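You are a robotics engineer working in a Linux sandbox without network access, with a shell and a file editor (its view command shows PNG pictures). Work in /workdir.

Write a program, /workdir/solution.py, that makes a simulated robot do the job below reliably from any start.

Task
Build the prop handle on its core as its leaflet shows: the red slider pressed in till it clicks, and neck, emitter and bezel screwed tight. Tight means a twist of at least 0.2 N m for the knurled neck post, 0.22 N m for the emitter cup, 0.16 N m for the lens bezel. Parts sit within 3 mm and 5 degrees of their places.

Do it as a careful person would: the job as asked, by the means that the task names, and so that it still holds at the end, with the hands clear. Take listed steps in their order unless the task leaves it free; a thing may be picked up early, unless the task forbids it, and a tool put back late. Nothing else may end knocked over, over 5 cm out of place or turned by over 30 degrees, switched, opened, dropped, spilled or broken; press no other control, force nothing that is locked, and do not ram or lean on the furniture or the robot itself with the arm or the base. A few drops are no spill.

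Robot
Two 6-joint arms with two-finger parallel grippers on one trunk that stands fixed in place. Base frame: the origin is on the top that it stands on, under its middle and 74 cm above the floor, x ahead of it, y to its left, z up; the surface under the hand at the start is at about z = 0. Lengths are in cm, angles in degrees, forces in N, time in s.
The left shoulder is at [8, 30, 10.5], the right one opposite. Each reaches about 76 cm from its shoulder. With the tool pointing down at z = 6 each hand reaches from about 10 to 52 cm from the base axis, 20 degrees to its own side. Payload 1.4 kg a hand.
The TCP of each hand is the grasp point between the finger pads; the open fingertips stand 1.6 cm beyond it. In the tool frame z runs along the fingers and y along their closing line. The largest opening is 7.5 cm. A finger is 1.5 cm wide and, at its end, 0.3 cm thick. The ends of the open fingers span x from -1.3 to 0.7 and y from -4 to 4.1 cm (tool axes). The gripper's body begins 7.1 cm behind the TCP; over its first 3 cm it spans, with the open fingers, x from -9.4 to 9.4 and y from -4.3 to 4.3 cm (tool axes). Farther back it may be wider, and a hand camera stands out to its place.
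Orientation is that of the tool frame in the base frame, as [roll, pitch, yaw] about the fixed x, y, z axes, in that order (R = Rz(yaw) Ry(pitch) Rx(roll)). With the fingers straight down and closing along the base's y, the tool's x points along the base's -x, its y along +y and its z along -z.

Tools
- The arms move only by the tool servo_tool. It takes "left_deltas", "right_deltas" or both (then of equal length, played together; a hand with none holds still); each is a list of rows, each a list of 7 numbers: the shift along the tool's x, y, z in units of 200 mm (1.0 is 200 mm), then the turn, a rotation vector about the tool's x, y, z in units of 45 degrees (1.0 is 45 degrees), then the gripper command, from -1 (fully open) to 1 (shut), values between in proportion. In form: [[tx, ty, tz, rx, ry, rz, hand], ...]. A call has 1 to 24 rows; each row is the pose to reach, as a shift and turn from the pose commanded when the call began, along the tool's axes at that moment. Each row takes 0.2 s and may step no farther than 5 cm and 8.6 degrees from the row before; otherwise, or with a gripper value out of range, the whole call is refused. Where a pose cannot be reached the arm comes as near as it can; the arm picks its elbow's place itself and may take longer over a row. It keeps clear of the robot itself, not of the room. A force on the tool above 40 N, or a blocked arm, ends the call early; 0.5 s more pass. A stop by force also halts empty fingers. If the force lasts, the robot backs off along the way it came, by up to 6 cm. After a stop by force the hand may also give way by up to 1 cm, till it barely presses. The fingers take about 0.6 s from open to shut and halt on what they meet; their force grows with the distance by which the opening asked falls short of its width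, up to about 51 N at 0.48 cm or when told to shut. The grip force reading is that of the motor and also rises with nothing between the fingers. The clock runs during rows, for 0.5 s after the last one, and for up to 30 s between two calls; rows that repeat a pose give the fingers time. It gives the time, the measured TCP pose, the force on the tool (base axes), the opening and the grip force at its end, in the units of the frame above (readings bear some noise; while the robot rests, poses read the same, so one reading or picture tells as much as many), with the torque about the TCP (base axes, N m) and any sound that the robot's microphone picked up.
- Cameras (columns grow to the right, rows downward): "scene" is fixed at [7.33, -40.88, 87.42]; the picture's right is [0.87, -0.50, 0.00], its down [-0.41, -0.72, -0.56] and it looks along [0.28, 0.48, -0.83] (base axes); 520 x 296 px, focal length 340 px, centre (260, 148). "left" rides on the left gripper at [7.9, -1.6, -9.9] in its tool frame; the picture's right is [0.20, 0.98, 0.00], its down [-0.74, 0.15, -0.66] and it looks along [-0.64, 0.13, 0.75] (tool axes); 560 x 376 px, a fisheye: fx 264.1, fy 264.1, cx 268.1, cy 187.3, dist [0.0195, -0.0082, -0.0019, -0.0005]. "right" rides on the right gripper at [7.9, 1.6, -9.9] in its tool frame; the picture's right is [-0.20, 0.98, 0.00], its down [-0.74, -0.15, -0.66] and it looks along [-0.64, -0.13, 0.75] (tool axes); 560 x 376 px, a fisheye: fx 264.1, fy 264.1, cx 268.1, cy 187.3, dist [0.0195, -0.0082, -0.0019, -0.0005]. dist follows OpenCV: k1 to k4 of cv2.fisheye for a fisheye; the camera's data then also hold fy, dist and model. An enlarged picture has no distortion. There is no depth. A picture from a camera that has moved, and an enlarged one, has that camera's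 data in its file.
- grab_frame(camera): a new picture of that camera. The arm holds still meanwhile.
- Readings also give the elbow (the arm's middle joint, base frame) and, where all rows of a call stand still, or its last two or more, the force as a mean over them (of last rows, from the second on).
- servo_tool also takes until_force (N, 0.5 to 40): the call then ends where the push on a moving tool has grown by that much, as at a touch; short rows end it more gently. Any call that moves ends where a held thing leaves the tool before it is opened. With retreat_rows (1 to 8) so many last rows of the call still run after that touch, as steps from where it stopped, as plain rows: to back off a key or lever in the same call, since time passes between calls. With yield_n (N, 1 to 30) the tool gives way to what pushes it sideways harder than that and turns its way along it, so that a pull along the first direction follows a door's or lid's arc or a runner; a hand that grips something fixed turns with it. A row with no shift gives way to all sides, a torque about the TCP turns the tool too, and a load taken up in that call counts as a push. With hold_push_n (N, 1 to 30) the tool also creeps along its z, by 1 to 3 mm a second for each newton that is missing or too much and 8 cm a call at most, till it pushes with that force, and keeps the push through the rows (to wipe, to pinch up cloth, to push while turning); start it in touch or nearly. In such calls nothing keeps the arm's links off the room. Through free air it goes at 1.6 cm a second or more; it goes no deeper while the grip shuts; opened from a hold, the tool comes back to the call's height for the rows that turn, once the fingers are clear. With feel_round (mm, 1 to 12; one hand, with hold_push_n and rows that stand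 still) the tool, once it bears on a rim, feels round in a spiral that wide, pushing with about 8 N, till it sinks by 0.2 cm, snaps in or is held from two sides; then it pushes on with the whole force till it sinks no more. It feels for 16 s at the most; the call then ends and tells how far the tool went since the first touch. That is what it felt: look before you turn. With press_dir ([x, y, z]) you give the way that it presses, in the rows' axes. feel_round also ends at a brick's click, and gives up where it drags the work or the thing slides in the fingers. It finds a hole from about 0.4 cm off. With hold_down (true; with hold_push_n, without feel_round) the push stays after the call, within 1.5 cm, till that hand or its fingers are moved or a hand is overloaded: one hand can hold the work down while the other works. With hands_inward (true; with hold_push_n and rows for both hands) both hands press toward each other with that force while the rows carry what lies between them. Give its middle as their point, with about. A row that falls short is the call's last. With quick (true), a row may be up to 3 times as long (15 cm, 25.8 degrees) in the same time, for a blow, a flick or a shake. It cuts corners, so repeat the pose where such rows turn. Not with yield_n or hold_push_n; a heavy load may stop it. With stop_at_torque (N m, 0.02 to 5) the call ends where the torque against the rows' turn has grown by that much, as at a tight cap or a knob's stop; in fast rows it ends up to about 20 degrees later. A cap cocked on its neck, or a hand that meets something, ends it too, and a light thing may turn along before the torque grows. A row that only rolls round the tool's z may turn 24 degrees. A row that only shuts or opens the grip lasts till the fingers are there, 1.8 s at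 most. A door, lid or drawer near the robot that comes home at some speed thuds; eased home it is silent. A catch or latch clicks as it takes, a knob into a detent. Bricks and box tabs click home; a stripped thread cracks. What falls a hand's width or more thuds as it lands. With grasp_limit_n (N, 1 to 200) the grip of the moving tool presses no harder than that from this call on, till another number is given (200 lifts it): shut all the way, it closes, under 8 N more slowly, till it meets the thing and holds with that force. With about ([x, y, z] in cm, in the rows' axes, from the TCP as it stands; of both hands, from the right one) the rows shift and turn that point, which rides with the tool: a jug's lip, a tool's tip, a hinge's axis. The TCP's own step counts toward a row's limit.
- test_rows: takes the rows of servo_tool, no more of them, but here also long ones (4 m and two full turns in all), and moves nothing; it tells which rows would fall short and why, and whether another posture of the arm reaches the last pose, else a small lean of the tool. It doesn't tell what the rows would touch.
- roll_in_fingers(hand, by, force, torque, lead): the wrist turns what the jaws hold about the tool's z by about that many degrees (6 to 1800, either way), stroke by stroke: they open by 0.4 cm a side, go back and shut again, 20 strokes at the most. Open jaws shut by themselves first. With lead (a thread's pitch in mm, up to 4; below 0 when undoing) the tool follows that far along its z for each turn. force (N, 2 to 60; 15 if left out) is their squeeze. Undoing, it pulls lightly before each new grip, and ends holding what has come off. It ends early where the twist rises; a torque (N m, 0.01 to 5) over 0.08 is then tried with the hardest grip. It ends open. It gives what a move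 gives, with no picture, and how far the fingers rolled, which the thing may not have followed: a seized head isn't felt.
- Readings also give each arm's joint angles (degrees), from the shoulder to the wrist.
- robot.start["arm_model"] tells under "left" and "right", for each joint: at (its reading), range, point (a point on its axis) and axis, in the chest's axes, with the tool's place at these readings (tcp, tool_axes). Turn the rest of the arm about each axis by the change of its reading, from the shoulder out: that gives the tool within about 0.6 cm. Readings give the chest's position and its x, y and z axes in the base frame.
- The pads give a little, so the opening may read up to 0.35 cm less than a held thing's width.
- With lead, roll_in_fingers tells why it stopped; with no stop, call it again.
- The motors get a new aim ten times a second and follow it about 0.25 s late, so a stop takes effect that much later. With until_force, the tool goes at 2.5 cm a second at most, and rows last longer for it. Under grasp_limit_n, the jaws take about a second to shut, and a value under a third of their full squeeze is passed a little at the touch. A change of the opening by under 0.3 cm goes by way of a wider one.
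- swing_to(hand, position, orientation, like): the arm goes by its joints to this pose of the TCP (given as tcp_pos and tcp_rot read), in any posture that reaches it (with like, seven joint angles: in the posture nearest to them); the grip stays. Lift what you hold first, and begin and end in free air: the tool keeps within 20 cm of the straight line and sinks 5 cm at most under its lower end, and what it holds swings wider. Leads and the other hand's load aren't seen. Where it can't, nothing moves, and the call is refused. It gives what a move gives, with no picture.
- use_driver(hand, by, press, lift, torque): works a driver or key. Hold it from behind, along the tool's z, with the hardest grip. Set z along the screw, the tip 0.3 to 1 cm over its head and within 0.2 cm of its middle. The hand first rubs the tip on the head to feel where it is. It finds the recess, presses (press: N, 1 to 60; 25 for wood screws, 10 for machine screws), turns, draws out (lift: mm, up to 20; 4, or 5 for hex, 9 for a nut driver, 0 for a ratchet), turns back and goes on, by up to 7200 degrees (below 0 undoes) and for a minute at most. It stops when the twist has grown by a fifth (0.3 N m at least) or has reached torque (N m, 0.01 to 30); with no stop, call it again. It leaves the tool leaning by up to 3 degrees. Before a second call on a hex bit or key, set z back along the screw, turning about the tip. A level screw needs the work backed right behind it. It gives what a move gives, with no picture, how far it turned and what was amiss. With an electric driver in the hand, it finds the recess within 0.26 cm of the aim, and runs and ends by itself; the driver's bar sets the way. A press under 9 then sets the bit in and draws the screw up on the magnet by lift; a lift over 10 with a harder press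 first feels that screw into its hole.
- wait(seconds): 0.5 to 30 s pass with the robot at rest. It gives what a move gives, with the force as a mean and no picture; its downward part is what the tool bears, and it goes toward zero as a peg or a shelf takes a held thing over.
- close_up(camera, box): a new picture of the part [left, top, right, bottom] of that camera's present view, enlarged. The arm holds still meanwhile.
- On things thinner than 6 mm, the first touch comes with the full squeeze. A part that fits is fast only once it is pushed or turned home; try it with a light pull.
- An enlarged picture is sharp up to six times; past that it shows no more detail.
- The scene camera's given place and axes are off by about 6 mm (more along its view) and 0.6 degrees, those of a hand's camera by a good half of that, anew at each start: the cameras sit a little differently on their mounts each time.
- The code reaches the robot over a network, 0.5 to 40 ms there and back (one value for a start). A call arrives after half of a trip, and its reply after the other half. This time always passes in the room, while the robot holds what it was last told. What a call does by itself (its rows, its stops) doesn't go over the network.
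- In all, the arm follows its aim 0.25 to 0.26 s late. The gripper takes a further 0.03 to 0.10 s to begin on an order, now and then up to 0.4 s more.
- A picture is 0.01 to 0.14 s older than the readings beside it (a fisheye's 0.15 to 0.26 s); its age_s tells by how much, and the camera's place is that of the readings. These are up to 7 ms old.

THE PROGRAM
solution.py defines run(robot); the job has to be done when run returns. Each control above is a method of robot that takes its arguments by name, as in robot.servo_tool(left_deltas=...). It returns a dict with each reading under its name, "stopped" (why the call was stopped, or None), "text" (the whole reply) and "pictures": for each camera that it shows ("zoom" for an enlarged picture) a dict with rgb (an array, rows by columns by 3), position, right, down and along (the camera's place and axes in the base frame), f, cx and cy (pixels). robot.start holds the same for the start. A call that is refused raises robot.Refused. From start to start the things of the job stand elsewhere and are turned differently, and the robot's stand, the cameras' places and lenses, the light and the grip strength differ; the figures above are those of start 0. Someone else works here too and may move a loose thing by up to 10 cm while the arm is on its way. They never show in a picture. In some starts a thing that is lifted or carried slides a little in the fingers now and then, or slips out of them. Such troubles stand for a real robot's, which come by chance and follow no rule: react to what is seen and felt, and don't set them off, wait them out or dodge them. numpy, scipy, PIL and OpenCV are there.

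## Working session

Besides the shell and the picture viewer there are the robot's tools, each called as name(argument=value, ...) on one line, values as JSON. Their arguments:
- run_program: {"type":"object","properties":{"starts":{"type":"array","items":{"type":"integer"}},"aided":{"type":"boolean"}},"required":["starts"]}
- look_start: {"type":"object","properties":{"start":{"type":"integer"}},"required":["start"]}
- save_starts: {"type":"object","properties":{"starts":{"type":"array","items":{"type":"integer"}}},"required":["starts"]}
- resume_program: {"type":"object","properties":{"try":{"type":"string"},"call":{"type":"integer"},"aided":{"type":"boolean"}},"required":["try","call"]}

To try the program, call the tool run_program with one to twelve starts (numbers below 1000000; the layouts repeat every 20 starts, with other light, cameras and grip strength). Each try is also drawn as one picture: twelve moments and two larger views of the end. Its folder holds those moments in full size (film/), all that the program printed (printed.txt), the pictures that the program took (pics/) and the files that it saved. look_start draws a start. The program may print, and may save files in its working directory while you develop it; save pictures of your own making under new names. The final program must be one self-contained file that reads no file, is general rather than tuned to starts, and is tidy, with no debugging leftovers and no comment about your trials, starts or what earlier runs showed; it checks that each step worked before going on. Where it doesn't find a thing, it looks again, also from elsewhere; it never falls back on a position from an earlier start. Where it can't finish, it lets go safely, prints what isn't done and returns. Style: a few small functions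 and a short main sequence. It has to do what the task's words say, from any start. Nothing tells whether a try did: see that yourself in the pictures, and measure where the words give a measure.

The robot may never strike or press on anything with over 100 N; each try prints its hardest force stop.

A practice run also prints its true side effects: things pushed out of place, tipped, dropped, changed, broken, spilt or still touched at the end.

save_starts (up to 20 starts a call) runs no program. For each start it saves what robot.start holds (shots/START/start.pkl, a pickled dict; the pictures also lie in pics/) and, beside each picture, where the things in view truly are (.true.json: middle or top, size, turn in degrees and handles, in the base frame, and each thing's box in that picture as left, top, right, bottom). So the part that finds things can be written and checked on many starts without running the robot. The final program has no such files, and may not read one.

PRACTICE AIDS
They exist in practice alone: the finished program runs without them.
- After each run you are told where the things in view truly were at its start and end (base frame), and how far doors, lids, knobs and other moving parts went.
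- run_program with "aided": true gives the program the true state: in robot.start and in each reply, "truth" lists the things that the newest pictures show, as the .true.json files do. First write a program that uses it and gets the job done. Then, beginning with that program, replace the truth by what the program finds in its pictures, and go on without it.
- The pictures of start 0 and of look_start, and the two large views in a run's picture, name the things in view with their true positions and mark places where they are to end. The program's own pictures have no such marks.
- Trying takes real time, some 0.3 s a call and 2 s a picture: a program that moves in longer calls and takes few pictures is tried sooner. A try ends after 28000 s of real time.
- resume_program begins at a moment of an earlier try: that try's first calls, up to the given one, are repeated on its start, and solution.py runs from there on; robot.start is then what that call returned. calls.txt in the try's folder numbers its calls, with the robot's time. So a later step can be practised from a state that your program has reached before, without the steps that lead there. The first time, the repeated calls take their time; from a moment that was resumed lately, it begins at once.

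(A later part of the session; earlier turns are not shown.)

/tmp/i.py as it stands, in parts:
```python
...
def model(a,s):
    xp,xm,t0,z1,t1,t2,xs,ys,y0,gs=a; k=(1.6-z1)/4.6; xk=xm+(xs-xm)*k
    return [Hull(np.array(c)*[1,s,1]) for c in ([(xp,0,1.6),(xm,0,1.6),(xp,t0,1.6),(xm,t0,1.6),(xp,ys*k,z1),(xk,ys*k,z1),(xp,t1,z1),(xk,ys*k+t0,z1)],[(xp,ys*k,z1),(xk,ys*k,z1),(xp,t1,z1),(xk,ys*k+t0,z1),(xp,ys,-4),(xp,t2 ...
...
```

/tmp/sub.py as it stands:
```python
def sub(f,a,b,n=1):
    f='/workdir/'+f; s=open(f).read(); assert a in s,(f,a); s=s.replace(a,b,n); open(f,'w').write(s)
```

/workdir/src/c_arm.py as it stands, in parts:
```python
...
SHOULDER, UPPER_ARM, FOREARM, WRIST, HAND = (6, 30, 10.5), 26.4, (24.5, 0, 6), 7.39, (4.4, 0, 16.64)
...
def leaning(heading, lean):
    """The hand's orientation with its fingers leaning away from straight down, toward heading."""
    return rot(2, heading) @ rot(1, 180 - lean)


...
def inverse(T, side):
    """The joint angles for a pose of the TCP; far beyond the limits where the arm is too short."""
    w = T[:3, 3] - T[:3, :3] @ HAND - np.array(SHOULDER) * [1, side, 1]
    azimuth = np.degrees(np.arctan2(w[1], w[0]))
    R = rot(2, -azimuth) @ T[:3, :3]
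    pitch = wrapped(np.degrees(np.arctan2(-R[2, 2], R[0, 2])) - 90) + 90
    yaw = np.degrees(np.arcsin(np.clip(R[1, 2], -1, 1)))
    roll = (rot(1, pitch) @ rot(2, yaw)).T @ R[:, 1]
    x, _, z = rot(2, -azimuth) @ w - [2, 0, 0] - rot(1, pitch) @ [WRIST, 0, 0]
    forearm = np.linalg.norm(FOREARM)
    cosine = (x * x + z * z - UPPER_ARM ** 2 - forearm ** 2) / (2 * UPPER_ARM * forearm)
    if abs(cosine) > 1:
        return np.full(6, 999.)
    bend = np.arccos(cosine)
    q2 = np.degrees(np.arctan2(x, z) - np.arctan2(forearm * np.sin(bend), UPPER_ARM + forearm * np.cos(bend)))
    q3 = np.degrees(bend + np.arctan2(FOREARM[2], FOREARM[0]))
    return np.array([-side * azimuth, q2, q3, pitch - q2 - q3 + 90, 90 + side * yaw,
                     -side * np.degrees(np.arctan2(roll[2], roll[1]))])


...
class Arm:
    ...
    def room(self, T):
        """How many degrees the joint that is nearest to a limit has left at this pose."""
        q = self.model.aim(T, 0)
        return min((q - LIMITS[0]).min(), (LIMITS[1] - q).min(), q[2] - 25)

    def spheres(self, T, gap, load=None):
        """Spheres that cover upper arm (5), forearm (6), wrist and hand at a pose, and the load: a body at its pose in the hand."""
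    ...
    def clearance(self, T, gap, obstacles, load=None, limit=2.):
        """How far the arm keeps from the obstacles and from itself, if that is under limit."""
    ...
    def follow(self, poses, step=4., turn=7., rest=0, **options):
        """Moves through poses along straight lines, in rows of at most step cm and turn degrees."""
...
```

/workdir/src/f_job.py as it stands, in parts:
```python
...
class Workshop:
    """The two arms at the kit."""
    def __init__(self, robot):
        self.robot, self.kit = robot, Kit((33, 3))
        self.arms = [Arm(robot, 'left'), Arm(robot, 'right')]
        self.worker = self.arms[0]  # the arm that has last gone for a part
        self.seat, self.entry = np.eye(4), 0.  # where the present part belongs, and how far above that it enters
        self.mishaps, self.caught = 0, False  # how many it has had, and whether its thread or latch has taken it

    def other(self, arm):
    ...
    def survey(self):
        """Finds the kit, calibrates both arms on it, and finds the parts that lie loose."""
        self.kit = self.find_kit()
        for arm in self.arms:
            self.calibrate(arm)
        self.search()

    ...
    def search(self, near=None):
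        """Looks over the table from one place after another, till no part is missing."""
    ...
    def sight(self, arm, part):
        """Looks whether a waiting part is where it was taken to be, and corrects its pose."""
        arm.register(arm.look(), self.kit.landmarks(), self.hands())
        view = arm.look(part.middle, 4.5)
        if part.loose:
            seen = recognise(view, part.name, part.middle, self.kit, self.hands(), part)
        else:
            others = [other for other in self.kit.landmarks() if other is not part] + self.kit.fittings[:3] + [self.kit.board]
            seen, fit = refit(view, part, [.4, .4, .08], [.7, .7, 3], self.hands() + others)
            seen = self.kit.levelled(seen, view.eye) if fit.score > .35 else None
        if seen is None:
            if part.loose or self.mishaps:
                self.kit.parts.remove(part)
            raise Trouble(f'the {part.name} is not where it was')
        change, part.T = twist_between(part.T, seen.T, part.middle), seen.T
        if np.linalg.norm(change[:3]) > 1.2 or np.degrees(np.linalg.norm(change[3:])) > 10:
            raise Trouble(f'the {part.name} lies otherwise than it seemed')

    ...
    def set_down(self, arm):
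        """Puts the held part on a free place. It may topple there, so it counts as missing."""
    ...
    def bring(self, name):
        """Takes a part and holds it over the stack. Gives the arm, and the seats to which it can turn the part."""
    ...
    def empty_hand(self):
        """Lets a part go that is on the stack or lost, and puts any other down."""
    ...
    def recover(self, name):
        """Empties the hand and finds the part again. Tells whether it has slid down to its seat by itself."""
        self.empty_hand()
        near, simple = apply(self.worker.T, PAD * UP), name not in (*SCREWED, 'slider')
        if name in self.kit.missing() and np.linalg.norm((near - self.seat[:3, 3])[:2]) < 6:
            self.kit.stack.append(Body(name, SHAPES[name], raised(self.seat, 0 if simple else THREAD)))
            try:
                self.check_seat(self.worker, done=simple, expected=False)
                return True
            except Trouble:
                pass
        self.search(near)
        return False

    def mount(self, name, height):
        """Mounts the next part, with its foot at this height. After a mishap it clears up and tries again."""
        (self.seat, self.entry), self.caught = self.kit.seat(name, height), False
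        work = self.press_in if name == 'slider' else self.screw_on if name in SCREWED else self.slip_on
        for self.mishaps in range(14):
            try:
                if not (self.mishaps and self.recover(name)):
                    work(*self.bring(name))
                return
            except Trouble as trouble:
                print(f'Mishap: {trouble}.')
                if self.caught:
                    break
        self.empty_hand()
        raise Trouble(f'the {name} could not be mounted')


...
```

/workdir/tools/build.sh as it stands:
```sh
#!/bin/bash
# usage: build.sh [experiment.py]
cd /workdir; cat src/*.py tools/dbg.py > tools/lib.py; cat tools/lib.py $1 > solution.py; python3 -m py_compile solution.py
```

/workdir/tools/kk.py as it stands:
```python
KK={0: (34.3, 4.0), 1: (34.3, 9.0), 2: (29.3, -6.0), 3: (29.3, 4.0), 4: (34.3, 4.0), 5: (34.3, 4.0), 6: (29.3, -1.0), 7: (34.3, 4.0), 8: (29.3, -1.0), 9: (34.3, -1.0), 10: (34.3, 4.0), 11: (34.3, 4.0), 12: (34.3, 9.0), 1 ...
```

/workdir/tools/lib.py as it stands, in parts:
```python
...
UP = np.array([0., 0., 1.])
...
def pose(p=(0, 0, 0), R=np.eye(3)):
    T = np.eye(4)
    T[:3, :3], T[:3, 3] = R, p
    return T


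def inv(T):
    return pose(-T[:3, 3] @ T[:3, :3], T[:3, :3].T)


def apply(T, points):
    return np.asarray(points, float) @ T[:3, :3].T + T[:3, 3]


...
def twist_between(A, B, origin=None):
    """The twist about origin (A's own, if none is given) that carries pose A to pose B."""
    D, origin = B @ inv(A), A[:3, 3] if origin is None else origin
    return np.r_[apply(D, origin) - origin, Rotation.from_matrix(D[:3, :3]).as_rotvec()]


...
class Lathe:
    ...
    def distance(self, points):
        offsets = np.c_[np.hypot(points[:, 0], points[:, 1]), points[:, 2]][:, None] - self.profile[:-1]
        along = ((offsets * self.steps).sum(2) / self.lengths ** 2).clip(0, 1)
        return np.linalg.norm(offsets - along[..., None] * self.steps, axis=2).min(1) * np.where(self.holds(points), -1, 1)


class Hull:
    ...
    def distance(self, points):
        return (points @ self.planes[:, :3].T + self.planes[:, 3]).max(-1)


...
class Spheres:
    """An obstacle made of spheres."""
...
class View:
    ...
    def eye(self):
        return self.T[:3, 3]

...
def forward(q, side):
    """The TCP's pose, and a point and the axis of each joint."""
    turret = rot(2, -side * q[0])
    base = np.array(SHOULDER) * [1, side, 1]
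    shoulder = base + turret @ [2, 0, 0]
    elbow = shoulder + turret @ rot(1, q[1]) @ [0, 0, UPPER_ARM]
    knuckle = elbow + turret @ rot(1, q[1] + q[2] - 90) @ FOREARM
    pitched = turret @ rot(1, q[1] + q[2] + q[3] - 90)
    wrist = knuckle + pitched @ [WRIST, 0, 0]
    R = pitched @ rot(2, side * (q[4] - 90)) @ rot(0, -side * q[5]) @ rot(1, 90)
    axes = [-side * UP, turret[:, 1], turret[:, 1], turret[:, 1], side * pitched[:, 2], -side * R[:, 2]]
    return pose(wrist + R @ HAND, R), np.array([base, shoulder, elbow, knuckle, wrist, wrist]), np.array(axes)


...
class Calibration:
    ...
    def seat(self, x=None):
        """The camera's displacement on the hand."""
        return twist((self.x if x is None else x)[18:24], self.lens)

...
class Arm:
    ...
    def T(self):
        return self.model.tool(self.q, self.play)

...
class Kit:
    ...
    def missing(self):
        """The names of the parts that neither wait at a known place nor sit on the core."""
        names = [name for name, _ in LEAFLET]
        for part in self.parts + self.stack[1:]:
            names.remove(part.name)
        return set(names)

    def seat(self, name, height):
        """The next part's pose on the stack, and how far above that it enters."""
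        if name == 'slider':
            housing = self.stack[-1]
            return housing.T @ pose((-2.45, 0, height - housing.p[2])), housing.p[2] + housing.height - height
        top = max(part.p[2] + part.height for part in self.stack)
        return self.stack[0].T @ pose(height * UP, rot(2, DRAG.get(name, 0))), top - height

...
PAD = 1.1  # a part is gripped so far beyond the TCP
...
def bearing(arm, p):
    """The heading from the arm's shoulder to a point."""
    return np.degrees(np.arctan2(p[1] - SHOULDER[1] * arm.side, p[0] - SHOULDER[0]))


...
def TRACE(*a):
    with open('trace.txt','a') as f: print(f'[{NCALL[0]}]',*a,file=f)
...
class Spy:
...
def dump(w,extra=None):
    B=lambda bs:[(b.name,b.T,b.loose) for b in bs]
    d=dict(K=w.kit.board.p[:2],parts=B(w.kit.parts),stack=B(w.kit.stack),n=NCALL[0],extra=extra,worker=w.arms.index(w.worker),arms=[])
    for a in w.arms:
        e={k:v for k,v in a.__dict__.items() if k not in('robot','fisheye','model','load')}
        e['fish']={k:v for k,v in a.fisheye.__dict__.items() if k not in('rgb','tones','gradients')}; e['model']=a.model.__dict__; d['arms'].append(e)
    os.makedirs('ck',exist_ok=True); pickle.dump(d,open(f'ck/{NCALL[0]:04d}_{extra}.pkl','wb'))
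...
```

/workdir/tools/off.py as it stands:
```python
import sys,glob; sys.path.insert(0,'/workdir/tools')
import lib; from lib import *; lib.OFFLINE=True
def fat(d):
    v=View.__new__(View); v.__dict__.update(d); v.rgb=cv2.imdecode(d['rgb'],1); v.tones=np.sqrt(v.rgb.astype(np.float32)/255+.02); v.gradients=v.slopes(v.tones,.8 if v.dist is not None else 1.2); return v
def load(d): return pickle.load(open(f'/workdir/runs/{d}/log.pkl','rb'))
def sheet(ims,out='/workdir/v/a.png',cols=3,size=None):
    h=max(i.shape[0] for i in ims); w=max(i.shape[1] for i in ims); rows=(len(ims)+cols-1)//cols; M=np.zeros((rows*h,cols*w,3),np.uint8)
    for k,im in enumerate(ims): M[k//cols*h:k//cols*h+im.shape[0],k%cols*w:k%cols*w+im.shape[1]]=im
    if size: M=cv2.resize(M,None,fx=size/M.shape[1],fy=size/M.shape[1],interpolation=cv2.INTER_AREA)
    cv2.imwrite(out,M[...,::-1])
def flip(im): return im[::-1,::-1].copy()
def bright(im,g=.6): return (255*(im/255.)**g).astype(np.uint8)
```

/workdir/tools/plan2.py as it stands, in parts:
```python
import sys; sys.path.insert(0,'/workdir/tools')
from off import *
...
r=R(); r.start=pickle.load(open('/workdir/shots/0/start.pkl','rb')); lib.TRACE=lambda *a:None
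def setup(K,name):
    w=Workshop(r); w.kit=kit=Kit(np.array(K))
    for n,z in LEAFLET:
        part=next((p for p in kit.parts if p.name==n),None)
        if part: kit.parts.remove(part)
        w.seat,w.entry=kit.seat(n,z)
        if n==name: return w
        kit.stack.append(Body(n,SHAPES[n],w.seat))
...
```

```bash
cd /workdir; cat > /tmp/ed.py <<'EOF'
import sys; sys.path.insert(0,'/tmp')
from sub import sub
sub('src/f_job.py',"""        self.mishaps, self.caught = 0, False  # how many it has had, and whether its thread or latch has taken it
""","""        self.mishaps, self.lifted, self.caught = 0, False, False  # caught: its thread or latch has taken it
""")
sub('src/f_job.py',"""        self.kit.parts.remove(part)
        on_core =""","""        self.kit.parts.remove(part)
        self.lifted, on_core = True,""")
sub('src/f_job.py',"if name in self.kit.missing() and np.linalg.norm((near","if self.lifted and name in self.kit.missing() and np.linalg.norm((near")
sub('src/f_job.py',"(self.seat, self.entry), self.caught = self.kit.seat(name, height), False","(self.seat, self.entry), self.lifted, self.caught = self.kit.seat(name, height), False, False")
EOF
python3 /tmp/ed.py; grep -n "lifted" src/f_job.py; cat > exp/e21.py <<'EOF'
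def print(*a,**k):
    import builtins; builtins.print(*a,**k)
    if not k: TRACE('SAY',*a)
def run(robot):
    robot=Spy(robot); w=Workshop(robot); w.survey(); dump(w,'survey')
    for name in ('bezel','lamp'):
        w.seat,w.entry=w.kit.stack[0].T@pose(25.2*UP),3.; w.lifted=False
        for w.mishaps in range(4):
            try:
                if w.mishaps: w.empty_hand(); w.search(apply(w.worker.T,PAD*UP))
                arm,seats=w.bring(name); print('brought',name,arm.name); w.set_down(arm); break
            except Trouble as t: print('Mishap',t)
        w.search(apply(w.worker.T,PAD*UP))
EOF
tools/build.sh exp/e21.py
```

```text
16:        self.mishaps, self.lifted, self.caught = 0, False, False  # caught: its thread or latch has taken it
167:        self.lifted, on_core = True, np.linalg.norm((part.p - self.kit.stack[0].p)[:2]) < 1
415:        if self.lifted and name in self.kit.missing() and np.linalg.norm((near - self.seat[:3, 3])[:2]) < 6:
427:        (self.seat, self.entry), self.lifted, self.caught = self.kit.seat(name, height), False, False
```

run_program(starts=[46,28], aided=true)

```text
start 46: the program ran to its end; ended at 302 s after 122 calls; force stops 0; side effects: none; picture: runs/036_start46/film.png
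truly, at the start (base frame, cm): belt ring middle [29.3, 9.1, 2.3], turned -90.0 degrees; ribbed collar middle [37.1, 25.0, 2.5], turned -90.0 degrees; leather grip ring middle [21.5, 17.5, 2.8], turned -90.0 degrees; brass spacer middle [29.3, 32.5, 2.3], turned -90.0 degrees; leather grip ring middle [37.1, 10.0, 2.8], turned -90.0 degrees; brass spacer middle [21.5, 25.0, 2.3], turned -90.0 degrees; leather grip ring middle [29.3, 17.5, 2.8], turned -90.0 degrees; brass spacer middle [21.5, 10.0, 2.3], turned -90.0 degrees; leather grip ring middle [37.1, 17.5, 2.8], turned -90.0 degrees; switch housing middle [28.6, 25.0, 4.1], turned -90.0 degrees; copper ring middle [21.5, -27.6, 2.4], turned -90.0 degrees; small cooling fin middle [21.5, -12.0, 2.5], turned -90.0 degrees; medium cooling fin middle [37.1, -27.6, 2.5], turned -90.0 degrees; large cooling fin middle [29.3, -12.0, 2.5], turned -90.0 degrees; lamp module middle [11.5, -18.0, 1.2], turned 146.0 degrees; green lens middle [12.2, -0.7, 1.0], turned -77.0 degrees
truly, at the end (base frame, cm): belt ring middle [29.3, 9.1, 2.3], turned -90.0 degrees; ribbed collar middle [37.1, 25.0, 2.5], turned -90.0 degrees; leather grip ring middle [21.5, 17.5, 2.8], turned -90.0 degrees; brass spacer middle [29.3, 32.5, 2.3], turned -90.0 degrees; leather grip ring middle [37.1, 10.0, 2.8], turned -90.0 degrees; brass spacer middle [21.5, 25.0, 2.3], turned -90.0 degrees; leather grip ring middle [29.3, 17.5, 2.8], turned -90.0 degrees; brass spacer middle [21.5, 10.0, 2.3], turned -90.0 degrees; leather grip ring middle [37.1, 17.5, 2.8], turned -90.0 degrees; switch housing middle [28.6, 25.0, 4.1], turned -90.0 degrees; small cooling fin middle [21.5, -12.0, 2.5], turned -90.0 degrees; medium cooling fin middle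 [37.1, -27.6, 2.5], turned -90.0 degrees; large cooling fin middle [29.3, -12.0, 2.5], turned -90.0 degrees; lamp module middle [37.9, 45.4, 1.2], turned -69.0 degrees; green lens middle [12.2, -0.7, 1.0], turned -77.0 degrees; switch slider middle [37.1, -12.0, 3.0], turned -90.0 degrees
Mishap the fingers met something at the bezel
Mishap the fingers met something at the bezel
Mishap the fingers met something at the bezel
Mishap the fingers met something at the bezel
Mishap the fingers met something at the lamp
Mishap the fingers met something at the lamp
Mishap the fingers met something at the lamp
brought lamp left

start 28: the program ran to its end; ended at 295 s after 109 calls; force stops 0; side effects: none; picture: runs/036_start28/film.png
truly, at the start (base frame, cm): belt ring middle [29.3, 9.1, 2.3], turned -90.0 degrees; ribbed collar middle [37.1, 25.0, 2.5], turned -90.0 degrees; leather grip ring middle [21.5, 17.5, 2.8], turned -90.0 degrees; brass spacer middle [29.3, 32.5, 2.3], turned -90.0 degrees; leather grip ring middle [37.1, 10.0, 2.8], turned -90.0 degrees; brass spacer middle [21.5, 25.0, 2.3], turned -90.0 degrees; leather grip ring middle [29.3, 17.5, 2.8], turned -90.0 degrees; brass spacer middle [21.5, 10.0, 2.3], turned -90.0 degrees; leather grip ring middle [37.1, 17.5, 2.8], turned -90.0 degrees; switch housing middle [28.6, 25.0, 4.1], turned -90.0 degrees; copper ring middle [21.5, -27.6, 2.4], turned -90.0 degrees; small cooling fin middle [21.5, -12.0, 2.5], turned -90.0 degrees; medium cooling fin middle [37.1, -27.6, 2.5], turned -90.0 degrees; large cooling fin middle [29.3, -12.0, 2.5], turned -90.0 degrees; lamp module middle [39.3, -34.9, 2.4], turned -142.0 degrees; green lens middle [41.5, -7.3, 2.2], turned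 -63.0 degrees
truly, at the end (base frame, cm): belt ring middle [29.3, 9.1, 2.3], turned -90.0 degrees; ribbed collar middle [37.1, 25.0, 2.5], turned -90.0 degrees; leather grip ring middle [21.5, 17.5, 2.8], turned -90.0 degrees; brass spacer middle [29.3, 32.5, 2.3], turned -90.0 degrees; leather grip ring middle [37.1, 10.0, 2.8], turned -90.0 degrees; brass spacer middle [21.5, 25.0, 2.3], turned -90.0 degrees; leather grip ring middle [29.3, 17.5, 2.8], turned -90.0 degrees; brass spacer middle [21.5, 10.0, 2.3], turned -90.0 degrees; leather grip ring middle [37.1, 17.5, 2.8], turned -90.0 degrees; switch housing middle [28.6, 25.0, 4.1], turned -90.0 degrees; copper ring middle [21.5, -27.6, 2.4], turned -90.0 degrees; small cooling fin middle [21.5, -12.0, 2.5], turned -90.0 degrees; medium cooling fin middle [37.1, -27.6, 2.5], turned -90.0 degrees; large cooling fin middle [29.3, -12.0, 2.5], turned -90.0 degrees; lamp module middle [39.5, -34.1, 2.4], turned -142.0 degrees; green lens middle [41.5, -7.3, 2.2], turned -63.0 degrees
Mishap the fingers met something at the bezel
Mishap the left arm was stopped on its way: out of reach
Mishap the left arm was stopped on its way: out of reach
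Mishap a move of the left arm was refused: row 2 steps farther than a row can; nothing moved
brought lamp right
```

```bash
cd /workdir; for s in 46 28; do echo == $s; awk '/PICK/{p=1} p' runs/036_start$s/trace.txt | grep -v " fit " | cut -c1-330 | head -64; done
```

```text
== 46
[54] PICK bezel right [ 14.88 -31.66   2.15] tilt 26 heading -17 slant 40 lean 65
[55] servo_tool r 13  t 154.0 p [15.01, -31.92, 7.52] F [0.5, -0.1, 0.0] M [-0.03, 0.01, -0.02] gap 5.91 0.0 |  
[55] TRAVEL right [ 15.12 -32.49   7.44] -17 cpu 0.1
[57] RECOGNISE bezel [ 14.88 -31.66   2.15] (array([ 14.89, -31.64,   2.07]), 26) cpu 6.7
[58] servo_tool r 3  t 162.2 p [15.0, -31.35, 4.79] F [0.7, 0.1, -0.8] M [0.05, 0.02, 0.0] gap 5.91 0.1 |  
[59] servo_tool r 4 {'until_force': 8} t 163.8 p [15.01, -31.23, 4.11] F [0.7, 0.3, 0.6] M [-0.04, 0.0, 0.01] gap 5.91 0.0 | stopped in row 4 (right hand): the force on the tool changed by as much as was asked; the commanded pose now lies on the row's line, as far along as the tool got stopped in row 4 (right hand): the force on
[60] servo_tool r 1  t 164.5 p [15.18, -31.7, 7.47] F [-0.3, 0.2, 0.0] M [-0.05, -0.04, 0.0] gap 5.91 0.1 |  
[60] SAY Mishap the fingers met something at the bezel
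[60] NOPLAN bezel [ 15.48 -31.64   0.85] 0.2
[60] PICK bezel right [ 14.89 -31.64   2.07] tilt 26 heading -14 slant 40 lean 65
[61] servo_tool r 4  t 167.9 p [15.13, -31.79, 7.51] F [-0.9, 1.1, -0.4] M [0.0, 0.03, -0.03] gap 5.91 0.0 |  
[61] TRAVEL right [ 15.2  -32.36   7.37] -14 cpu 0.0
[63] RECOGNISE bezel [ 14.89 -31.64   2.07] (array([ 14.85, -31.61,   2.09]), 26) cpu 6.4
[64] servo_tool r 3  t 175.9 p [15.14, -31.47, 4.9] F [0.0, -0.2, 0.6] M [-0.03, 0.01, -0.01] gap 5.91 0.0 |  
[65] servo_tool r 4 {'until_force': 8} t 177.4 p [14.99, -31.34, 4.12] F [1.1, 0.0, 0.8] M [-0.02, 0.0, 0.0] gap 5.91 0.0 | stopped in row 4 (right hand): the force on the tool changed by as much as was asked; the commanded pose now lies on the row's line, as far along as the tool got stopped in row 4 (right hand): the force on 
[66] servo_tool r 1  t 178.2 p [15.02, -31.57, 7.38] F [0.7, 0.2, -1.0] M [-0.03, -0.01, -0.03] gap 5.91 0.1 |  
[66] SAY Mishap the fingers met something at the bezel
[66] NOPLAN bezel [ 15.44 -31.61   0.88] 0.2
[66] PICK bezel right [ 14.85 -31.61   2.09] tilt 26 heading -14 slant 40 lean 65
[67] servo_tool r 4  t 181.4 p [15.05, -31.64, 7.55] F [-0.5, 0.8, 0.8] M [0.0, -0.01, 0.02] gap 5.91 0.1 |  
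[67] TRAVEL right [ 15.15 -32.35   7.4 ] -14 cpu 0.0
[69] RECOGNISE bezel [ 14.85 -31.61   2.09] (array([ 14.87, -31.61,   2.11]), 26) cpu 6.6
[70] servo_tool r 3  t 189.6 p [15.09, -31.39, 4.86] F [-0.4, -1.3, 0.2] M [-0.01, -0.02, 0.02] gap 5.91 0.0 |  
[71] servo_tool r 4 {'until_force': 8} t 191.1 p [15.12, -31.27, 3.99] F [-0.1, -0.1, 0.3] M [0.0, 0.03, 0.03] gap 5.91 0.1 | stopped in row 4 (right hand): the force on the tool changed by as much as was asked; the commanded pose now lies on the row's line, as far along as the tool got stopped in row 4 (right hand): the force o
[72] servo_tool r 1  t 192.2 p [15.17, -31.62, 7.42] F [0.5, 0.8, -0.7] M [0.02, 0.0, 0.01] gap 5.91 0.0 |  
[72] SAY Mishap the fingers met something at the bezel
[72] NOPLAN bezel [ 15.46 -31.6    0.9 ] 0.2
[72] PICK bezel right [ 14.87 -31.61   2.11] tilt 26 heading -13 slant 40 lean 65
[73] servo_tool r 4  t 195.5 p [15.07, -31.66, 7.56] F [0.3, -0.3, -0.8] M [0.01, -0.02, -0.02] gap 5.91 0.0 |  
[73] TRAVEL right [ 15.2  -32.28   7.42] -13 cpu 0.0
[75] RECOGNISE bezel [ 14.87 -31.61   2.11] (array([ 14.86, -31.64,   2.12]), 26) cpu 6.3
[76] servo_tool r 3  t 203.4 p [15.01, -31.36, 4.93] F [-0.8, -0.2, -0.6] M [-0.02, -0.01, 0.0] gap 5.91 0.1 |  
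[77] servo_tool r 4 {'until_force': 8} t 205.0 p [14.99, -31.3, 3.97] F [0.4, 0.2, 0.5] M [-0.01, 0.0, -0.01] gap 5.91 0.1 | stopped in row 4 (right hand): the force on the tool changed by as much as was asked; the commanded pose now lies on the row's line, as far along as the tool got stopped in row 4 (right hand): the force on
[78] servo_tool r 1  t 205.7 p [15.16, -31.5, 7.38] F [0.2, -0.4, -1.1] M [-0.02, -0.03, 0.01] gap 5.91 0.0 |  
[78] SAY Mishap the fingers met something at the bezel
[78] CHOOSE lamp left heading -89 lean 45 cpu 0.3
[78] PICK lamp left [ 11.65 -18.62   1.15] tilt 0 heading -89 slant 45 lean 45
[79] servo_tool l 24  t 213.0 p [14.06, -14.52, 9.53] F [0.0, 1.4, -0.2] M [0.01, -0.04, 0.01] gap 4.28 0.0 |  
[80] servo_tool l 6  t 214.7 p [11.12, -17.73, 7.84] F [-0.4, 1.6, 0.1] M [0.03, 0.02, 0.01] gap 4.28 0.0 |  
[80] TRAVEL left [ 11.64 -17.85   6.78] -89 cpu 1.6
[82] RECOGNISE lamp [ 11.65 -18.62   1.15] (array([ 11.63, -18.62,   1.15]), 0) cpu 5.3
[83] servo_tool l 3  t 221.2 p [10.96, -17.88, 6.79] F [-0.3, 0.5, 0.3] M [-0.02, 0.0, -0.06] gap 4.28 0.1 |  left hand out of reach, approached as far as the arm can: row 1 (row 1: the arm would meet the robot's body; short by 0.4 cm and 0.0 degrees)
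[84] servo_tool l 8 {'until_force': 8} t 222.0 p [10.97, -17.87, 6.6] F [-0.6, 2.7, -0.1] M [0.0, -0.01, -0.01] gap 4.28 0.1 |  left hand out of reach, approached as far as the arm can: row 1 (row 1: the arm would meet the robot's body; short by 0.4 cm and 0.0 degrees)
[85] servo_tool l 1  t 222.8 p [10.9, -17.99, 7.5] F [0.1, 0.5, -0.1] M [-0.01, -0.05, -0.04] gap 4.28 0.2 |  
[85] SAY Mishap the fingers met something at the lamp
[85] CHOOSE lamp left heading -86 lean 45 cpu 0.3
[85] PICK lamp left [ 11.63 -18.62   1.15] tilt 0 heading -86 slant 45 lean 45
[86] servo_tool r 19  t 227.7 p [23.98, -41.48, 16.94] F [-0.8, 0.1, -1.4] M [-0.01, 0.01, 0.02] gap 5.91 0.1 |  
[86] TRAVEL right [ 24. -42.  17.] -35 cpu 0.3
[87] servo_tool l 4  t 229.1 p [10.94, -17.92, 7.79] F [0.6, -0.3, -2.0] M [-0.02, -0.01, -0.01] gap 4.28 0.2 |  
[87] TRAVEL left [ 11.58 -17.85   6.78] -86 cpu 0.0
[89] RECOGNISE lamp [ 11.63 -18.62   1.15] (array([ 11.59, -18.48,   1.15]), 0) cpu 5.1
[90] servo_tool l 3  t 235.5 p [10.82, -17.82, 6.84] F [-0.6, 0.0, 1.3] M [-0.03, 0.0, 0.0] gap 4.28 0.1 |  left hand out of reach, approached as far as the arm can: row 2 (row 2: the arm would meet the robot's body; short by 1.7 cm and 1.0 degrees)
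[91] servo_tool l 8 {'until_force': 8} t 236.3 p [10.81, -17.82, 6.83] F [-0.9, 0.4, 0.4] M [0.03, -0.01, -0.01] gap 4.28 0.1 |  left hand out of reach, approached as far as the arm can: row 1 (row 1: the arm would meet the robot's body; short by 0.4 cm and 0.0 degrees)
[92] servo_tool l 1  t 237.0 p [10.9, -17.83, 7.43] F [-0.2, 0.2, -1.6] M [-0.04, 0.0, -0.01] gap 4.28 0.1 |  
[92] SAY Mishap the fingers met something at the lamp
[92] CHOOSE lamp left heading -85 lean 50 cpu 0.3
[92] PICK lamp left [ 11.59 -18.48   1.15] tilt 0 heading -85 slant 50 lean 50
[93] servo_tool r 1  t 238.1 p [24.12, -41.57, 16.91] F [-0.7, 0.2, -1.3] M [0.04, 0.0, 0.01] gap 5.91 0.0 |  
[93] TRAVEL right [ 24. -42.  17.] -35 cpu 0.0
[94] servo_tool l 6  t 239.8 p [10.82, -17.65, 7.72] F [0.2, -1.1, -0.7] M [0.01, 0.03, 0.02] gap 4.28 0.1 |  
[94] TRAVEL left [ 11.51 -17.64   6.71] -85 cpu 0.0
[96] RECOGNISE lamp [ 11.59 -18.48   1.15] (array([ 11.62, -18.56,   1.15]), 0) cpu 5.1
[97] servo_tool l 3  t 246.3 p [10.8, -17.66, 6.69] F [-0.2, -0.2, -0.8] M [0.06, 0.0, 0.01] gap 4.28 0.0 |  left hand out of reach, approached as far as the arm can: row 2 (row 2: the arm would meet the robot's body; short by 1.7 cm and 1.0 degrees)
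== 28
[40] PICK bezel left [ 15.81 -24.07   1.85] tilt 21 heading -118 slant 39 lean 45
[41] servo_tool r 11  t 116.0 p [22.59, -43.39, 17.19] F [0.1, 0.1, 0.1] M [0.01, -0.01, -0.03] gap 7.52 0.1 |  
[41] TRAVEL right [ 24. -42.  17.] -35 cpu 0.1
[42] servo_tool l 24  t 123.7 p [33.32, 2.67, 22.26] F [-1.0, 0.1, -0.8] M [0.01, 0.01, 0.05] gap 5.91 0.1 |  
[43] servo_tool l 24  t 129.0 p [14.5, -22.14, 6.23] F [1.0, 2.2, 0.5] M [0.02, -0.01, 0.01] gap 5.91 0.0 |  
[43] TRAVEL left [ 14.56 -22.77   7.01] -118 cpu 2.3
[45] RECOGNISE bezel [ 15.81 -24.07   1.85] (array([ 15.78, -24.01,   1.89]), 20) cpu 6.6
[46] servo_tool l 3  t 136.9 p [15.0, -22.84, 5.05] F [-0.3, 0.1, 2.0] M [0.03, 0.0, 0.04] gap 5.88 0.1 |  left hand out of reach, approached as far as the arm can: row 2 (row 2: the arm would meet the robot's body; short by 0.9 cm and 0.0 degrees)
[47] servo_tool l 7 {'until_force': 8} t 137.8 p [14.99, -22.84, 5.04] F [0.5, -0.3, 2.8] M [0.04, 0.07, 0.04] gap 5.88 0.0 |  left hand out of reach, approached as far as the arm can: row 2 (row 2: the arm would meet the robot's body; short by 0.6 cm and 0.0 degrees)
[48] servo_tool l 1  t 138.5 p [14.7, -22.38, 5.77] F [2.1, -0.1, -0.5] M [-0.03, -0.02, 0.05] gap 5.87 0.1 |  
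[48] SAY Mishap the fingers met something at the bezel
[48] CHOOSE bezel left heading -118 lean 45 cpu 0.2
[48] PICK bezel left [ 15.78 -24.01   1.89] tilt 20 heading -118 slant 39 lean 45
[49] servo_tool r 1  t 139.5 p [22.54, -43.35, 17.12] F [-1.0, 0.1, -0.5] M [0.02, 0.01, -0.02] gap 7.52 0.1 |  
[49] TRAVEL right [ 24. -42.  17.] -35 cpu 0.0
[50] servo_tool l 4  t 140.3 p [14.66, -22.35, 5.81] F [1.8, -0.3, -0.3] M [-0.03, -0.03, 0.02] gap 5.87 0.1 |  left hand out of reach, approached as far as the arm can: row 1 (row 1: the arm would meet the robot's body; short by 0.5 cm and 1.0 degrees)
[50] SAY Mishap the left arm was stopped on its way: out of reach
[50] CHOOSE bezel left heading -118 lean 50 cpu 0.2
[50] PICK bezel left [ 15.78 -24.01   1.89] tilt 20 heading -118 slant 44 lean 50
[51] servo_tool r 1  t 141.3 p [22.54, -43.35, 17.13] F [0.0, 0.7, -0.6] M [0.0, -0.01, -0.02] gap 7.52 0.1 |  
[51] TRAVEL right [ 24. -42.  17.] -35 cpu 0.0
[52] servo_tool l 7  t 142.4 p [14.59, -22.28, 5.93] F [1.6, -2.8, -0.2] M [0.02, -0.06, 0.05] gap 5.87 0.0 |  left hand out of reach, approached as far as the arm can: row 3 (row 3: the arm would meet the robot's body; short by 0.3 cm and 3.0 degrees)
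[52] SAY Mishap the left arm was stopped on its way: out of reach
[52] CHOOSE bezel left heading -154 lean 55 cpu 0.2
[52] PICK bezel left [ 15.78 -24.01   1.89] tilt 20 heading -154 slant 38 lean 55
[53] servo_tool r 1  t 143.4 p [22.54, -43.36, 17.14] F [0.3, 0.9, -0.2] M [-0.02, 0.02, 0.0] gap 7.52 0.0 |  
[53] TRAVEL right [ 24. -42.  17.] -35 cpu 0.0
[54] servo_tool l 24  t 148.8 p [14.18, -22.38, 7.65] F [0.5, -0.7, 1.6] M [0.01, -0.02, 0.02] gap 5.86 0.0 |  
[55] servo_tool l 3  t 150.0 p [14.18, -22.38, 7.64] F [-0.7, 0.6, 0.2] M [0.0, 0.01, -0.01] gap 5.86 0.0 |  
[55] TRAVEL left [ 15.85 -23.03   7.23] -154 cpu 0.1
[57] RECOGNISE bezel [ 15.78 -24.01   1.89] (array([ 15.82, -24.12,   1.89]), 21) cpu 6.3
[58] servo_tool l 4  t 158.0 p [15.11, -22.98, 4.82] F [0.8, -1.9, 1.6] M [0.02, 0.04, 0.0] gap 5.86 0.0 |  
[59] servo_tool l 4 {'until_force': 8} t 159.3 p [15.6, -23.26, 3.39] F [-2.0, 3.6, -0.7] M [-0.03, -0.03, -0.02] gap 5.86 0.1 |  
[60] servo_tool l 2  t 160.3 p [15.6, -23.27, 3.42] F [0.3, 0.5, -0.2] M [-0.03, -0.02, 0.02] gap 5.86 0.1 |  
[61] servo_tool l 1 {'grasp_limit_n': 200} t 161.7 p [15.65, -23.2, 3.29] F [-0.9, 0.7, 0.5] M [0.01, 0.01, -0.02] gap 4.13 50.3 |  
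[62] servo_tool l 3  t 162.8 p [15.63, -23.04, 4.75] F [0.2, 0.1, -1.2] M [0.01, 0.0, -0.02] gap 4.13 50.1 |  
[63] SAY Mishap a move of the left arm was refused: row 2 steps farther than a row can; nothing moved
[64] servo_tool l 24  t 169.3 p [34.74, 0.77, 20.22] F [2.3, -0.7, 0.7] M [0.01, 0.01, 0.02] gap 4.13 50.1 |  
[65] servo_tool l 24  t 174.6 p [29.32, 25.46, 18.94] F [0.2, -0.4, 1.0] M [-0.03, -0.01, 0.02] gap 4.13 49.8 |  
[66] servo_tool l 8  t 176.8 p [24.5, 30.74, 16.21] F [1.2, -0.6, 0.3] M [-0.03, -0.01, -0.01] gap 4.13 50.0 |  
[66] TRAVEL left [26. 32. 17.] 0 cpu 1.0
[67] servo_tool r 24  t 182.2 p [24.76, -24.48, 14.87] F [-1.0, -0.2, -0.3] M [0.03, 0.0, -0.01] gap 7.52 0.1 |  
[67] TRAVEL right [ 26.12 -23.67  15.  ] 21 cpu 0.1
[69] servo_tool r 11  t 186.3 p [28.62, -28.72, 15.03] F [-0.4, 0.2, -0.2] M [0.01, -0.01, 0.0] gap 7.52 0.0 |  
[69] TRAVEL right [ 30.12 -27.67  15.  ] 76 cpu 0.0
[71] servo_tool r 11  t 190.4 p [30.66, -28.8, 13.15] F [1.3, 0.2, 0.5] M [-0.03, 0.06, -0.01] gap 7.52 0.1 |  
[71] TRAVEL right [ 32.12 -27.67  13.  ] 116 cpu 0.0
[73] servo_tool r 24  t 197.1 p [29.98, -34.15, 14.75] F [-0.8, 0.3, -0.5] M [-0.03, 0.01, 0.01] gap 7.52 0.0 |  
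[74] servo_tool r 9  t 199.4 p [30.79, -34.77, 14.97] F [-0.5, 0.5, -1.6] M [0.02, 0.01, 0.02] gap 7.52 0.0 |  
[74] TRAVEL right [ 32.12 -33.67  15.  ] -9 cpu 0.1
[76] servo_tool r 12  t 203.4 p [30.62, -44.89, 13.98] F [0.6, 0.1, -0.1] M [-0.01, 0.01, -0.01] gap 7.52 0.1 |  
[76] TRAVEL right [ 32.12 -43.67  14.  ] -64 cpu 0.1
[78] servo_tool r 22  t 209.1 p [42.6, -32.87, 14.1] F [-1.0, 0.4, -0.1] M [0.04, 0.0, 0.01] gap 7.52 0.1 |  
[78] TRAVEL right [ 44.12 -31.67  14.  ] 51 cpu 0.1
[80] servo_tool l 24  t 215.7 p [31.09, 17.0, 13.95] F [-1.5, 1.0, -1.2] M [-0.03, -0.02, 0.01] gap 7.49 0.1 |  heard: thud
[81] servo_tool l 8  t 217.8 p [30.73, 12.22, 12.25] F [-1.5, 1.6, 0.3] M [-0.01, -0.01, 0.03] gap 7.49 0.0 |  
[81] TRAVEL left [32.12 12.33 13.  ] -134 cpu 0.2
[83] servo_tool l 24  t 224.5 p [29.3, 24.84, 14.06] F [-1.1, 0.6, -0.7] M [0.0, -0.01, -0.03] gap 7.49 0.1 |  
[84] servo_tool l 11  t 227.2 p [30.41, 27.02, 14.25] F [0.9, 0.6, 0.4] M [0.01, 0.01, -0.02] gap 7.49 0.1 |  
[84] TRAVEL left [32.12 28.33 14.  ] 46 cpu 0.1
[86] RECOGNISE bezel [24.7 32.8  1.3] (array([24.96, 31.85,  2.55]), 0) cpu 6.2
[86] CHOOSE lamp right heading -5 lean 45 cpu 0.2
[86] PICK lamp right [ 40.84 -33.86   2.35] tilt 0 heading -5 slant 45 lean 45
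[87] servo_tool r 24  t 240.3 p [40.9, -34.64, 9.91] F [0.6, 0.2, 0.0] M [0.0, -0.06, 0.03] gap 4.31 0.0 |  
```

```bash
cd /workdir; cat > /tmp/ed.py <<'EOF'
import sys; sys.path.insert(0,'/tmp')
from sub import sub
sub('src/c_arm.py','''    cosine = (x * x + z * z - UPPER_ARM ** 2 - forearm ** 2) / (2 * UPPER_ARM * forearm)
    if abs(cosine) > 1:
        return np.full(6, 999.)
    bend = np.arccos(cosine)
''','''    bend = np.arccos(np.clip((x * x + z * z - UPPER_ARM ** 2 - forearm ** 2) / (2 * UPPER_ARM * forearm), -1, 1))
''')
sub('src/c_arm.py','''"""The joint angles for a pose of the TCP; far beyond the limits where the arm is too short."""''','''"""The joint angles for a pose of the TCP; where the arm is too short, it is stretched toward it."""''')
EOF
python3 /tmp/ed.py; cat > exp/e20.py <<'EOF'
def run(robot):
    w=Workshop(robot); out=[]; rng=np.random.default_rng(0); arm,right=w.arms
    for a in w.arms: a.model.x[:]=0
    right.follow([pose((24,-42,17),leaning(-35,30))])
    arm.follow([pose((26,5,17),leaning(-50,35))]); arm.opening=5
    def test(Ts):
        steps=[twist_between(np.eye(4),inv(arm.commanded)@T) for T in Ts]
        rows=[[*map(float,x[:3]/20),*map(float,np.degrees(x[3:])/45),-.4] for x in steps]
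        try: return robot.test_rows(left_deltas=rows)['text']
        except robot.Refused as e: return 'REF '+str(e)
    while len(out)<700:
        p=rng.uniform([6,-32,2],[18,14,12]); G=pose(p,leaning(bearing(arm,p)+rng.uniform(-80,80),rng.uniform(-10,62)))
        if arm.room(G)<3 or arm.room(pose((6,0,0))@G)<3: continue
        s=arm.spheres(G,5.2); c=[o.clearance(s[4:],9.) for o in w.kit.room[3:]]
        if not -2<min(c)<3.5 or Spheres(s[:4]).clearance(s[11:],5.)<0: continue
        out.append((G,test([pose((6,0,0))@G,G]),c))
    pickle.dump(out,open('out.pkl','wb'))
EOF
tools/build.sh exp/e20.py; ls runs/036_start46/ck; grep -n "^ *5[3-9]" runs/036_start46/calls.txt | cut -c1-150
```

```text
0054_survey.pkl
53:53 142.5 s grab_frame
54:54 143.5 s close_up
55:55 154.0 s servo_tool
56:56 154.0 s grab_frame
57:57 154.4 s close_up
58:58 162.2 s servo_tool
59:59 163.8 s servo_tool
```

run_program(starts=[6], aided=true)

```text
start 6: the program ran to its end; ended at 20 s after 702 calls; force stops 0; side effects: none; picture: runs/037_start6/film.png
truly, at the start (base frame, cm): belt ring middle [29.3, 9.1, 2.3], turned -90.0 degrees; ribbed collar middle [37.1, 25.0, 2.5], turned -90.0 degrees; leather grip ring middle [21.5, 17.5, 2.8], turned -90.0 degrees; brass spacer middle [29.3, 32.5, 2.3], turned -90.0 degrees; leather grip ring middle [37.1, 10.0, 2.8], turned -90.0 degrees; brass spacer middle [21.5, 25.0, 2.3], turned -90.0 degrees; leather grip ring middle [29.3, 17.5, 2.8], turned -90.0 degrees; brass spacer middle [21.5, 10.0, 2.3], turned -90.0 degrees; leather grip ring middle [37.1, 17.5, 2.8], turned -90.0 degrees; switch housing middle [28.6, 25.0, 4.1], turned -90.0 degrees; copper ring middle [21.5, -27.6, 2.4], turned -90.0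 degrees; small cooling fin middle [21.5, -12.0, 2.5], turned -90.0 degrees; medium cooling fin middle [37.1, -27.6, 2.5], turned -90.0 degrees; large cooling fin middle [29.3, -12.0, 2.5], turned -90.0 degrees; lamp module middle [11.5, -18.0, 1.2], turned 146.0 degrees; green lens middle [12.2, -0.7, 1.0], turned -77.0 degrees
truly, at the end (base frame, cm): belt ring middle [29.3, 9.1, 2.3], turned -90.0 degrees; ribbed collar middle [37.1, 25.0, 2.5], turned -90.0 degrees; leather grip ring middle [21.5, 17.5, 2.8], turned -90.0 degrees; brass spacer middle [29.3, 32.5, 2.3], turned -90.0 degrees; leather grip ring middle [37.1, 10.0, 2.8], turned -90.0 degrees; brass spacer middle [21.5, 25.0, 2.3], turned -90.0 degrees; leather grip ring middle [29.3, 17.5, 2.8], turned -90.0 degrees; brass spacer middle [21.5, 10.0, 2.3], turned -90.0 degrees; leather grip ring middle [37.1, 17.5, 2.8], turned -90.0 degrees; switch housing middle [28.6, 25.0, 4.1], turned -90.0 degrees; copper ring middle [21.5, -27.6, 2.4], turned -90.0 degrees; small cooling fin middle [21.5, -12.0, 2.5], turned -90.0 degrees; medium cooling fin middle [37.1, -27.6, 2.5], turned -90.0 degrees; large cooling fin middle [29.3, -12.0, 2.5], turned -90.0 degrees; lamp module middle [11.5, -18.0, 1.2], turned 146.0 degrees; green lens middle [12.2, -0.7, 1.0], turned -77.0 degrees
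```

```bash
cd /workdir; export OMP_NUM_THREADS=1 OPENBLAS_NUM_THREADS=1; cat > /tmp/tr.py <<'EOF'
import sys; sys.path.insert(0,'/workdir/tools'); sys.argv=sys.argv[:1]
from plan2 import *
import re,collections
o=pickle.load(open('/workdir/runs/037_start6/out.pkl','rb'))
print(collections.Counter(re.sub(r'[-\d.]+','#',t)[:110] for _,t,_ in o).most_common(8))
w=setup((28.8,-1),'bezel'); arm=w.arms[0]; arm.model.x[:]=0
D=[(G,'every row' in t,c) for G,t,c in o if 'every row' in t or "row 2 (row 2: the arm would meet" in t]
c=np.array([[x[2][0],x[2][2]] for x in D]); ok=np.array([x[1] for x in D]); print(len(D),ok.mean())
for lo in np.arange(-2,3.5,.5):
    m=(c[:,0]>=lo)&(c[:,0]<lo+.5)&(c[:,1]>3); m2=(c[:,1]>=lo)&(c[:,1]<lo+.5)&(c[:,0]>4); print(lo,'trunk',m.sum(),ok[m].mean().round(2) if m.any() else '', 'shoulder',m2.sum(),ok[m2].mean().round(2) if m2.any() else '')
trunk=w.kit.room[3]
rows=[]
for (G,k,cc) in D:
    s=arm.spheres(G,5.2); d=trunk.shapes[0].distance(s[:,:3])-s[:,3]; i=4+d[4:].argmin()
    rows.append((k,cc[0],cc[2],i,s[i]))
for k,c0,c2,i,s in sorted([r for r in rows if not r[0] and r[2]>2],key=lambda r:-r[1])[:25]: print(k,round(c0,1),round(c2,1),i,s)
pickle.dump([(arm.spheres(G,5.2),k,cc,G) for G,k,cc in D],open('/tmp/D.pkl','wb'))
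EOF
python3 /tmp/tr.py
```

```text
[('every row is in reach', 604), ("left hand would fall short: row # (row #: the arm would meet the robot's body; short by # cm and # degrees; no", 64), ('left hand would fall short: row # (row #: the arm would meet the other arm; short by # cm and # degrees; no cl', 16), ("left hand would fall short: row #, # (row #: the arm would meet the robot's body; short by # cm and # degrees;", 11), ("left hand would fall short: row # (row #: the arm would meet the robot's body; short by # cm and # degrees; an", 4), ('left hand would fall short: row # (row #: the arm would meet the other arm; short by # cm and # degrees; anoth', 1)]
689 0.8766328011611031
-2.0 trunk 42 0.62 shoulder 1 0.0
-1.5 trunk 31 0.87 shoulder 0 
-1.0 trunk 40 0.92 shoulder 2 0.5
-0.5 trunk 51 1.0 shoulder 4 0.75
0.0 trunk 45 1.0 shoulder 2 1.0
0.5 trunk 32 1.0 shoulder 5 0.8
1.0 trunk 58 1.0 shoulder 1 1.0
1.5 trunk 53 0.98 shoulder 4 1.0
2.0 trunk 55 0.98 shoulder 5 1.0
2.5 trunk 53 1.0 shoulder 6 1.0
3.0 trunk 42 1.0 shoulder 5 1.0
False 8.4 9.0 154 [ 9.22 11.86  8.52  0.3 ]
False 7.9 9.0 106 [12.19  7.29  9.4   0.14]
False 7.1 9.0 154 [ 9.21 10.12  8.76  0.3 ]
False 7.0 9.0 36 [ 6.06 11.81  1.8   0.  ]
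False 6.0 9.0 39 [ 7.16 10.03  2.76  0.  ]
False 5.8 9.0 126 [9.5  7.85 8.41 0.19]
False 4.3 9.0 154 [7.04 8.35 7.3  0.3 ]
False 3.8 9.0 102 [8.76 5.11 8.86 0.14]
False 3.5 2.3 7 [11.54  3.34 33.82  4.5 ]
False 2.3 3.1 10 [10.78  0.38 21.14  4.5 ]
False 1.8 3.2 8 [10.15  1.59 32.84  4.5 ]
False 1.7 2.8 8 [10.14  1.07 32.37  4.5 ]
False 1.0 2.0 9 [ 9.49 -0.8  27.5   4.5 ]
False -1.0 9.0 122 [ 5.02 -2.33  7.65  0.19]
False -1.0 9.0 178 [ 3.06  2.43 10.01  0.3 ]
False -1.0 9.0 90 [ 5.24 -1.22  7.73  0.1 ]
False -1.3 9.0 24 [4.23 5.51 3.83 1.9 ]
False -1.3 9.0 24 [6.94 0.16 5.44 1.9 ]
False -1.4 9.0 38 [4.33 2.35 4.33 0.  ]
False -1.4 9.0 178 [ 2.68 -1.15 11.31  0.3 ]
False -1.5 9.0 90 [3.32 3.6  7.48 0.1 ]
False -1.5 9.0 122 [4.36 0.62 8.25 0.19]
False -1.6 9.0 154 [ 2.01 -2.41  9.93  0.3 ]
False -1.7 9.0 110 [4.75 0.5  7.2  0.19]
False -1.7 9.0 118 [4.04 1.89 7.87 0.19]
```

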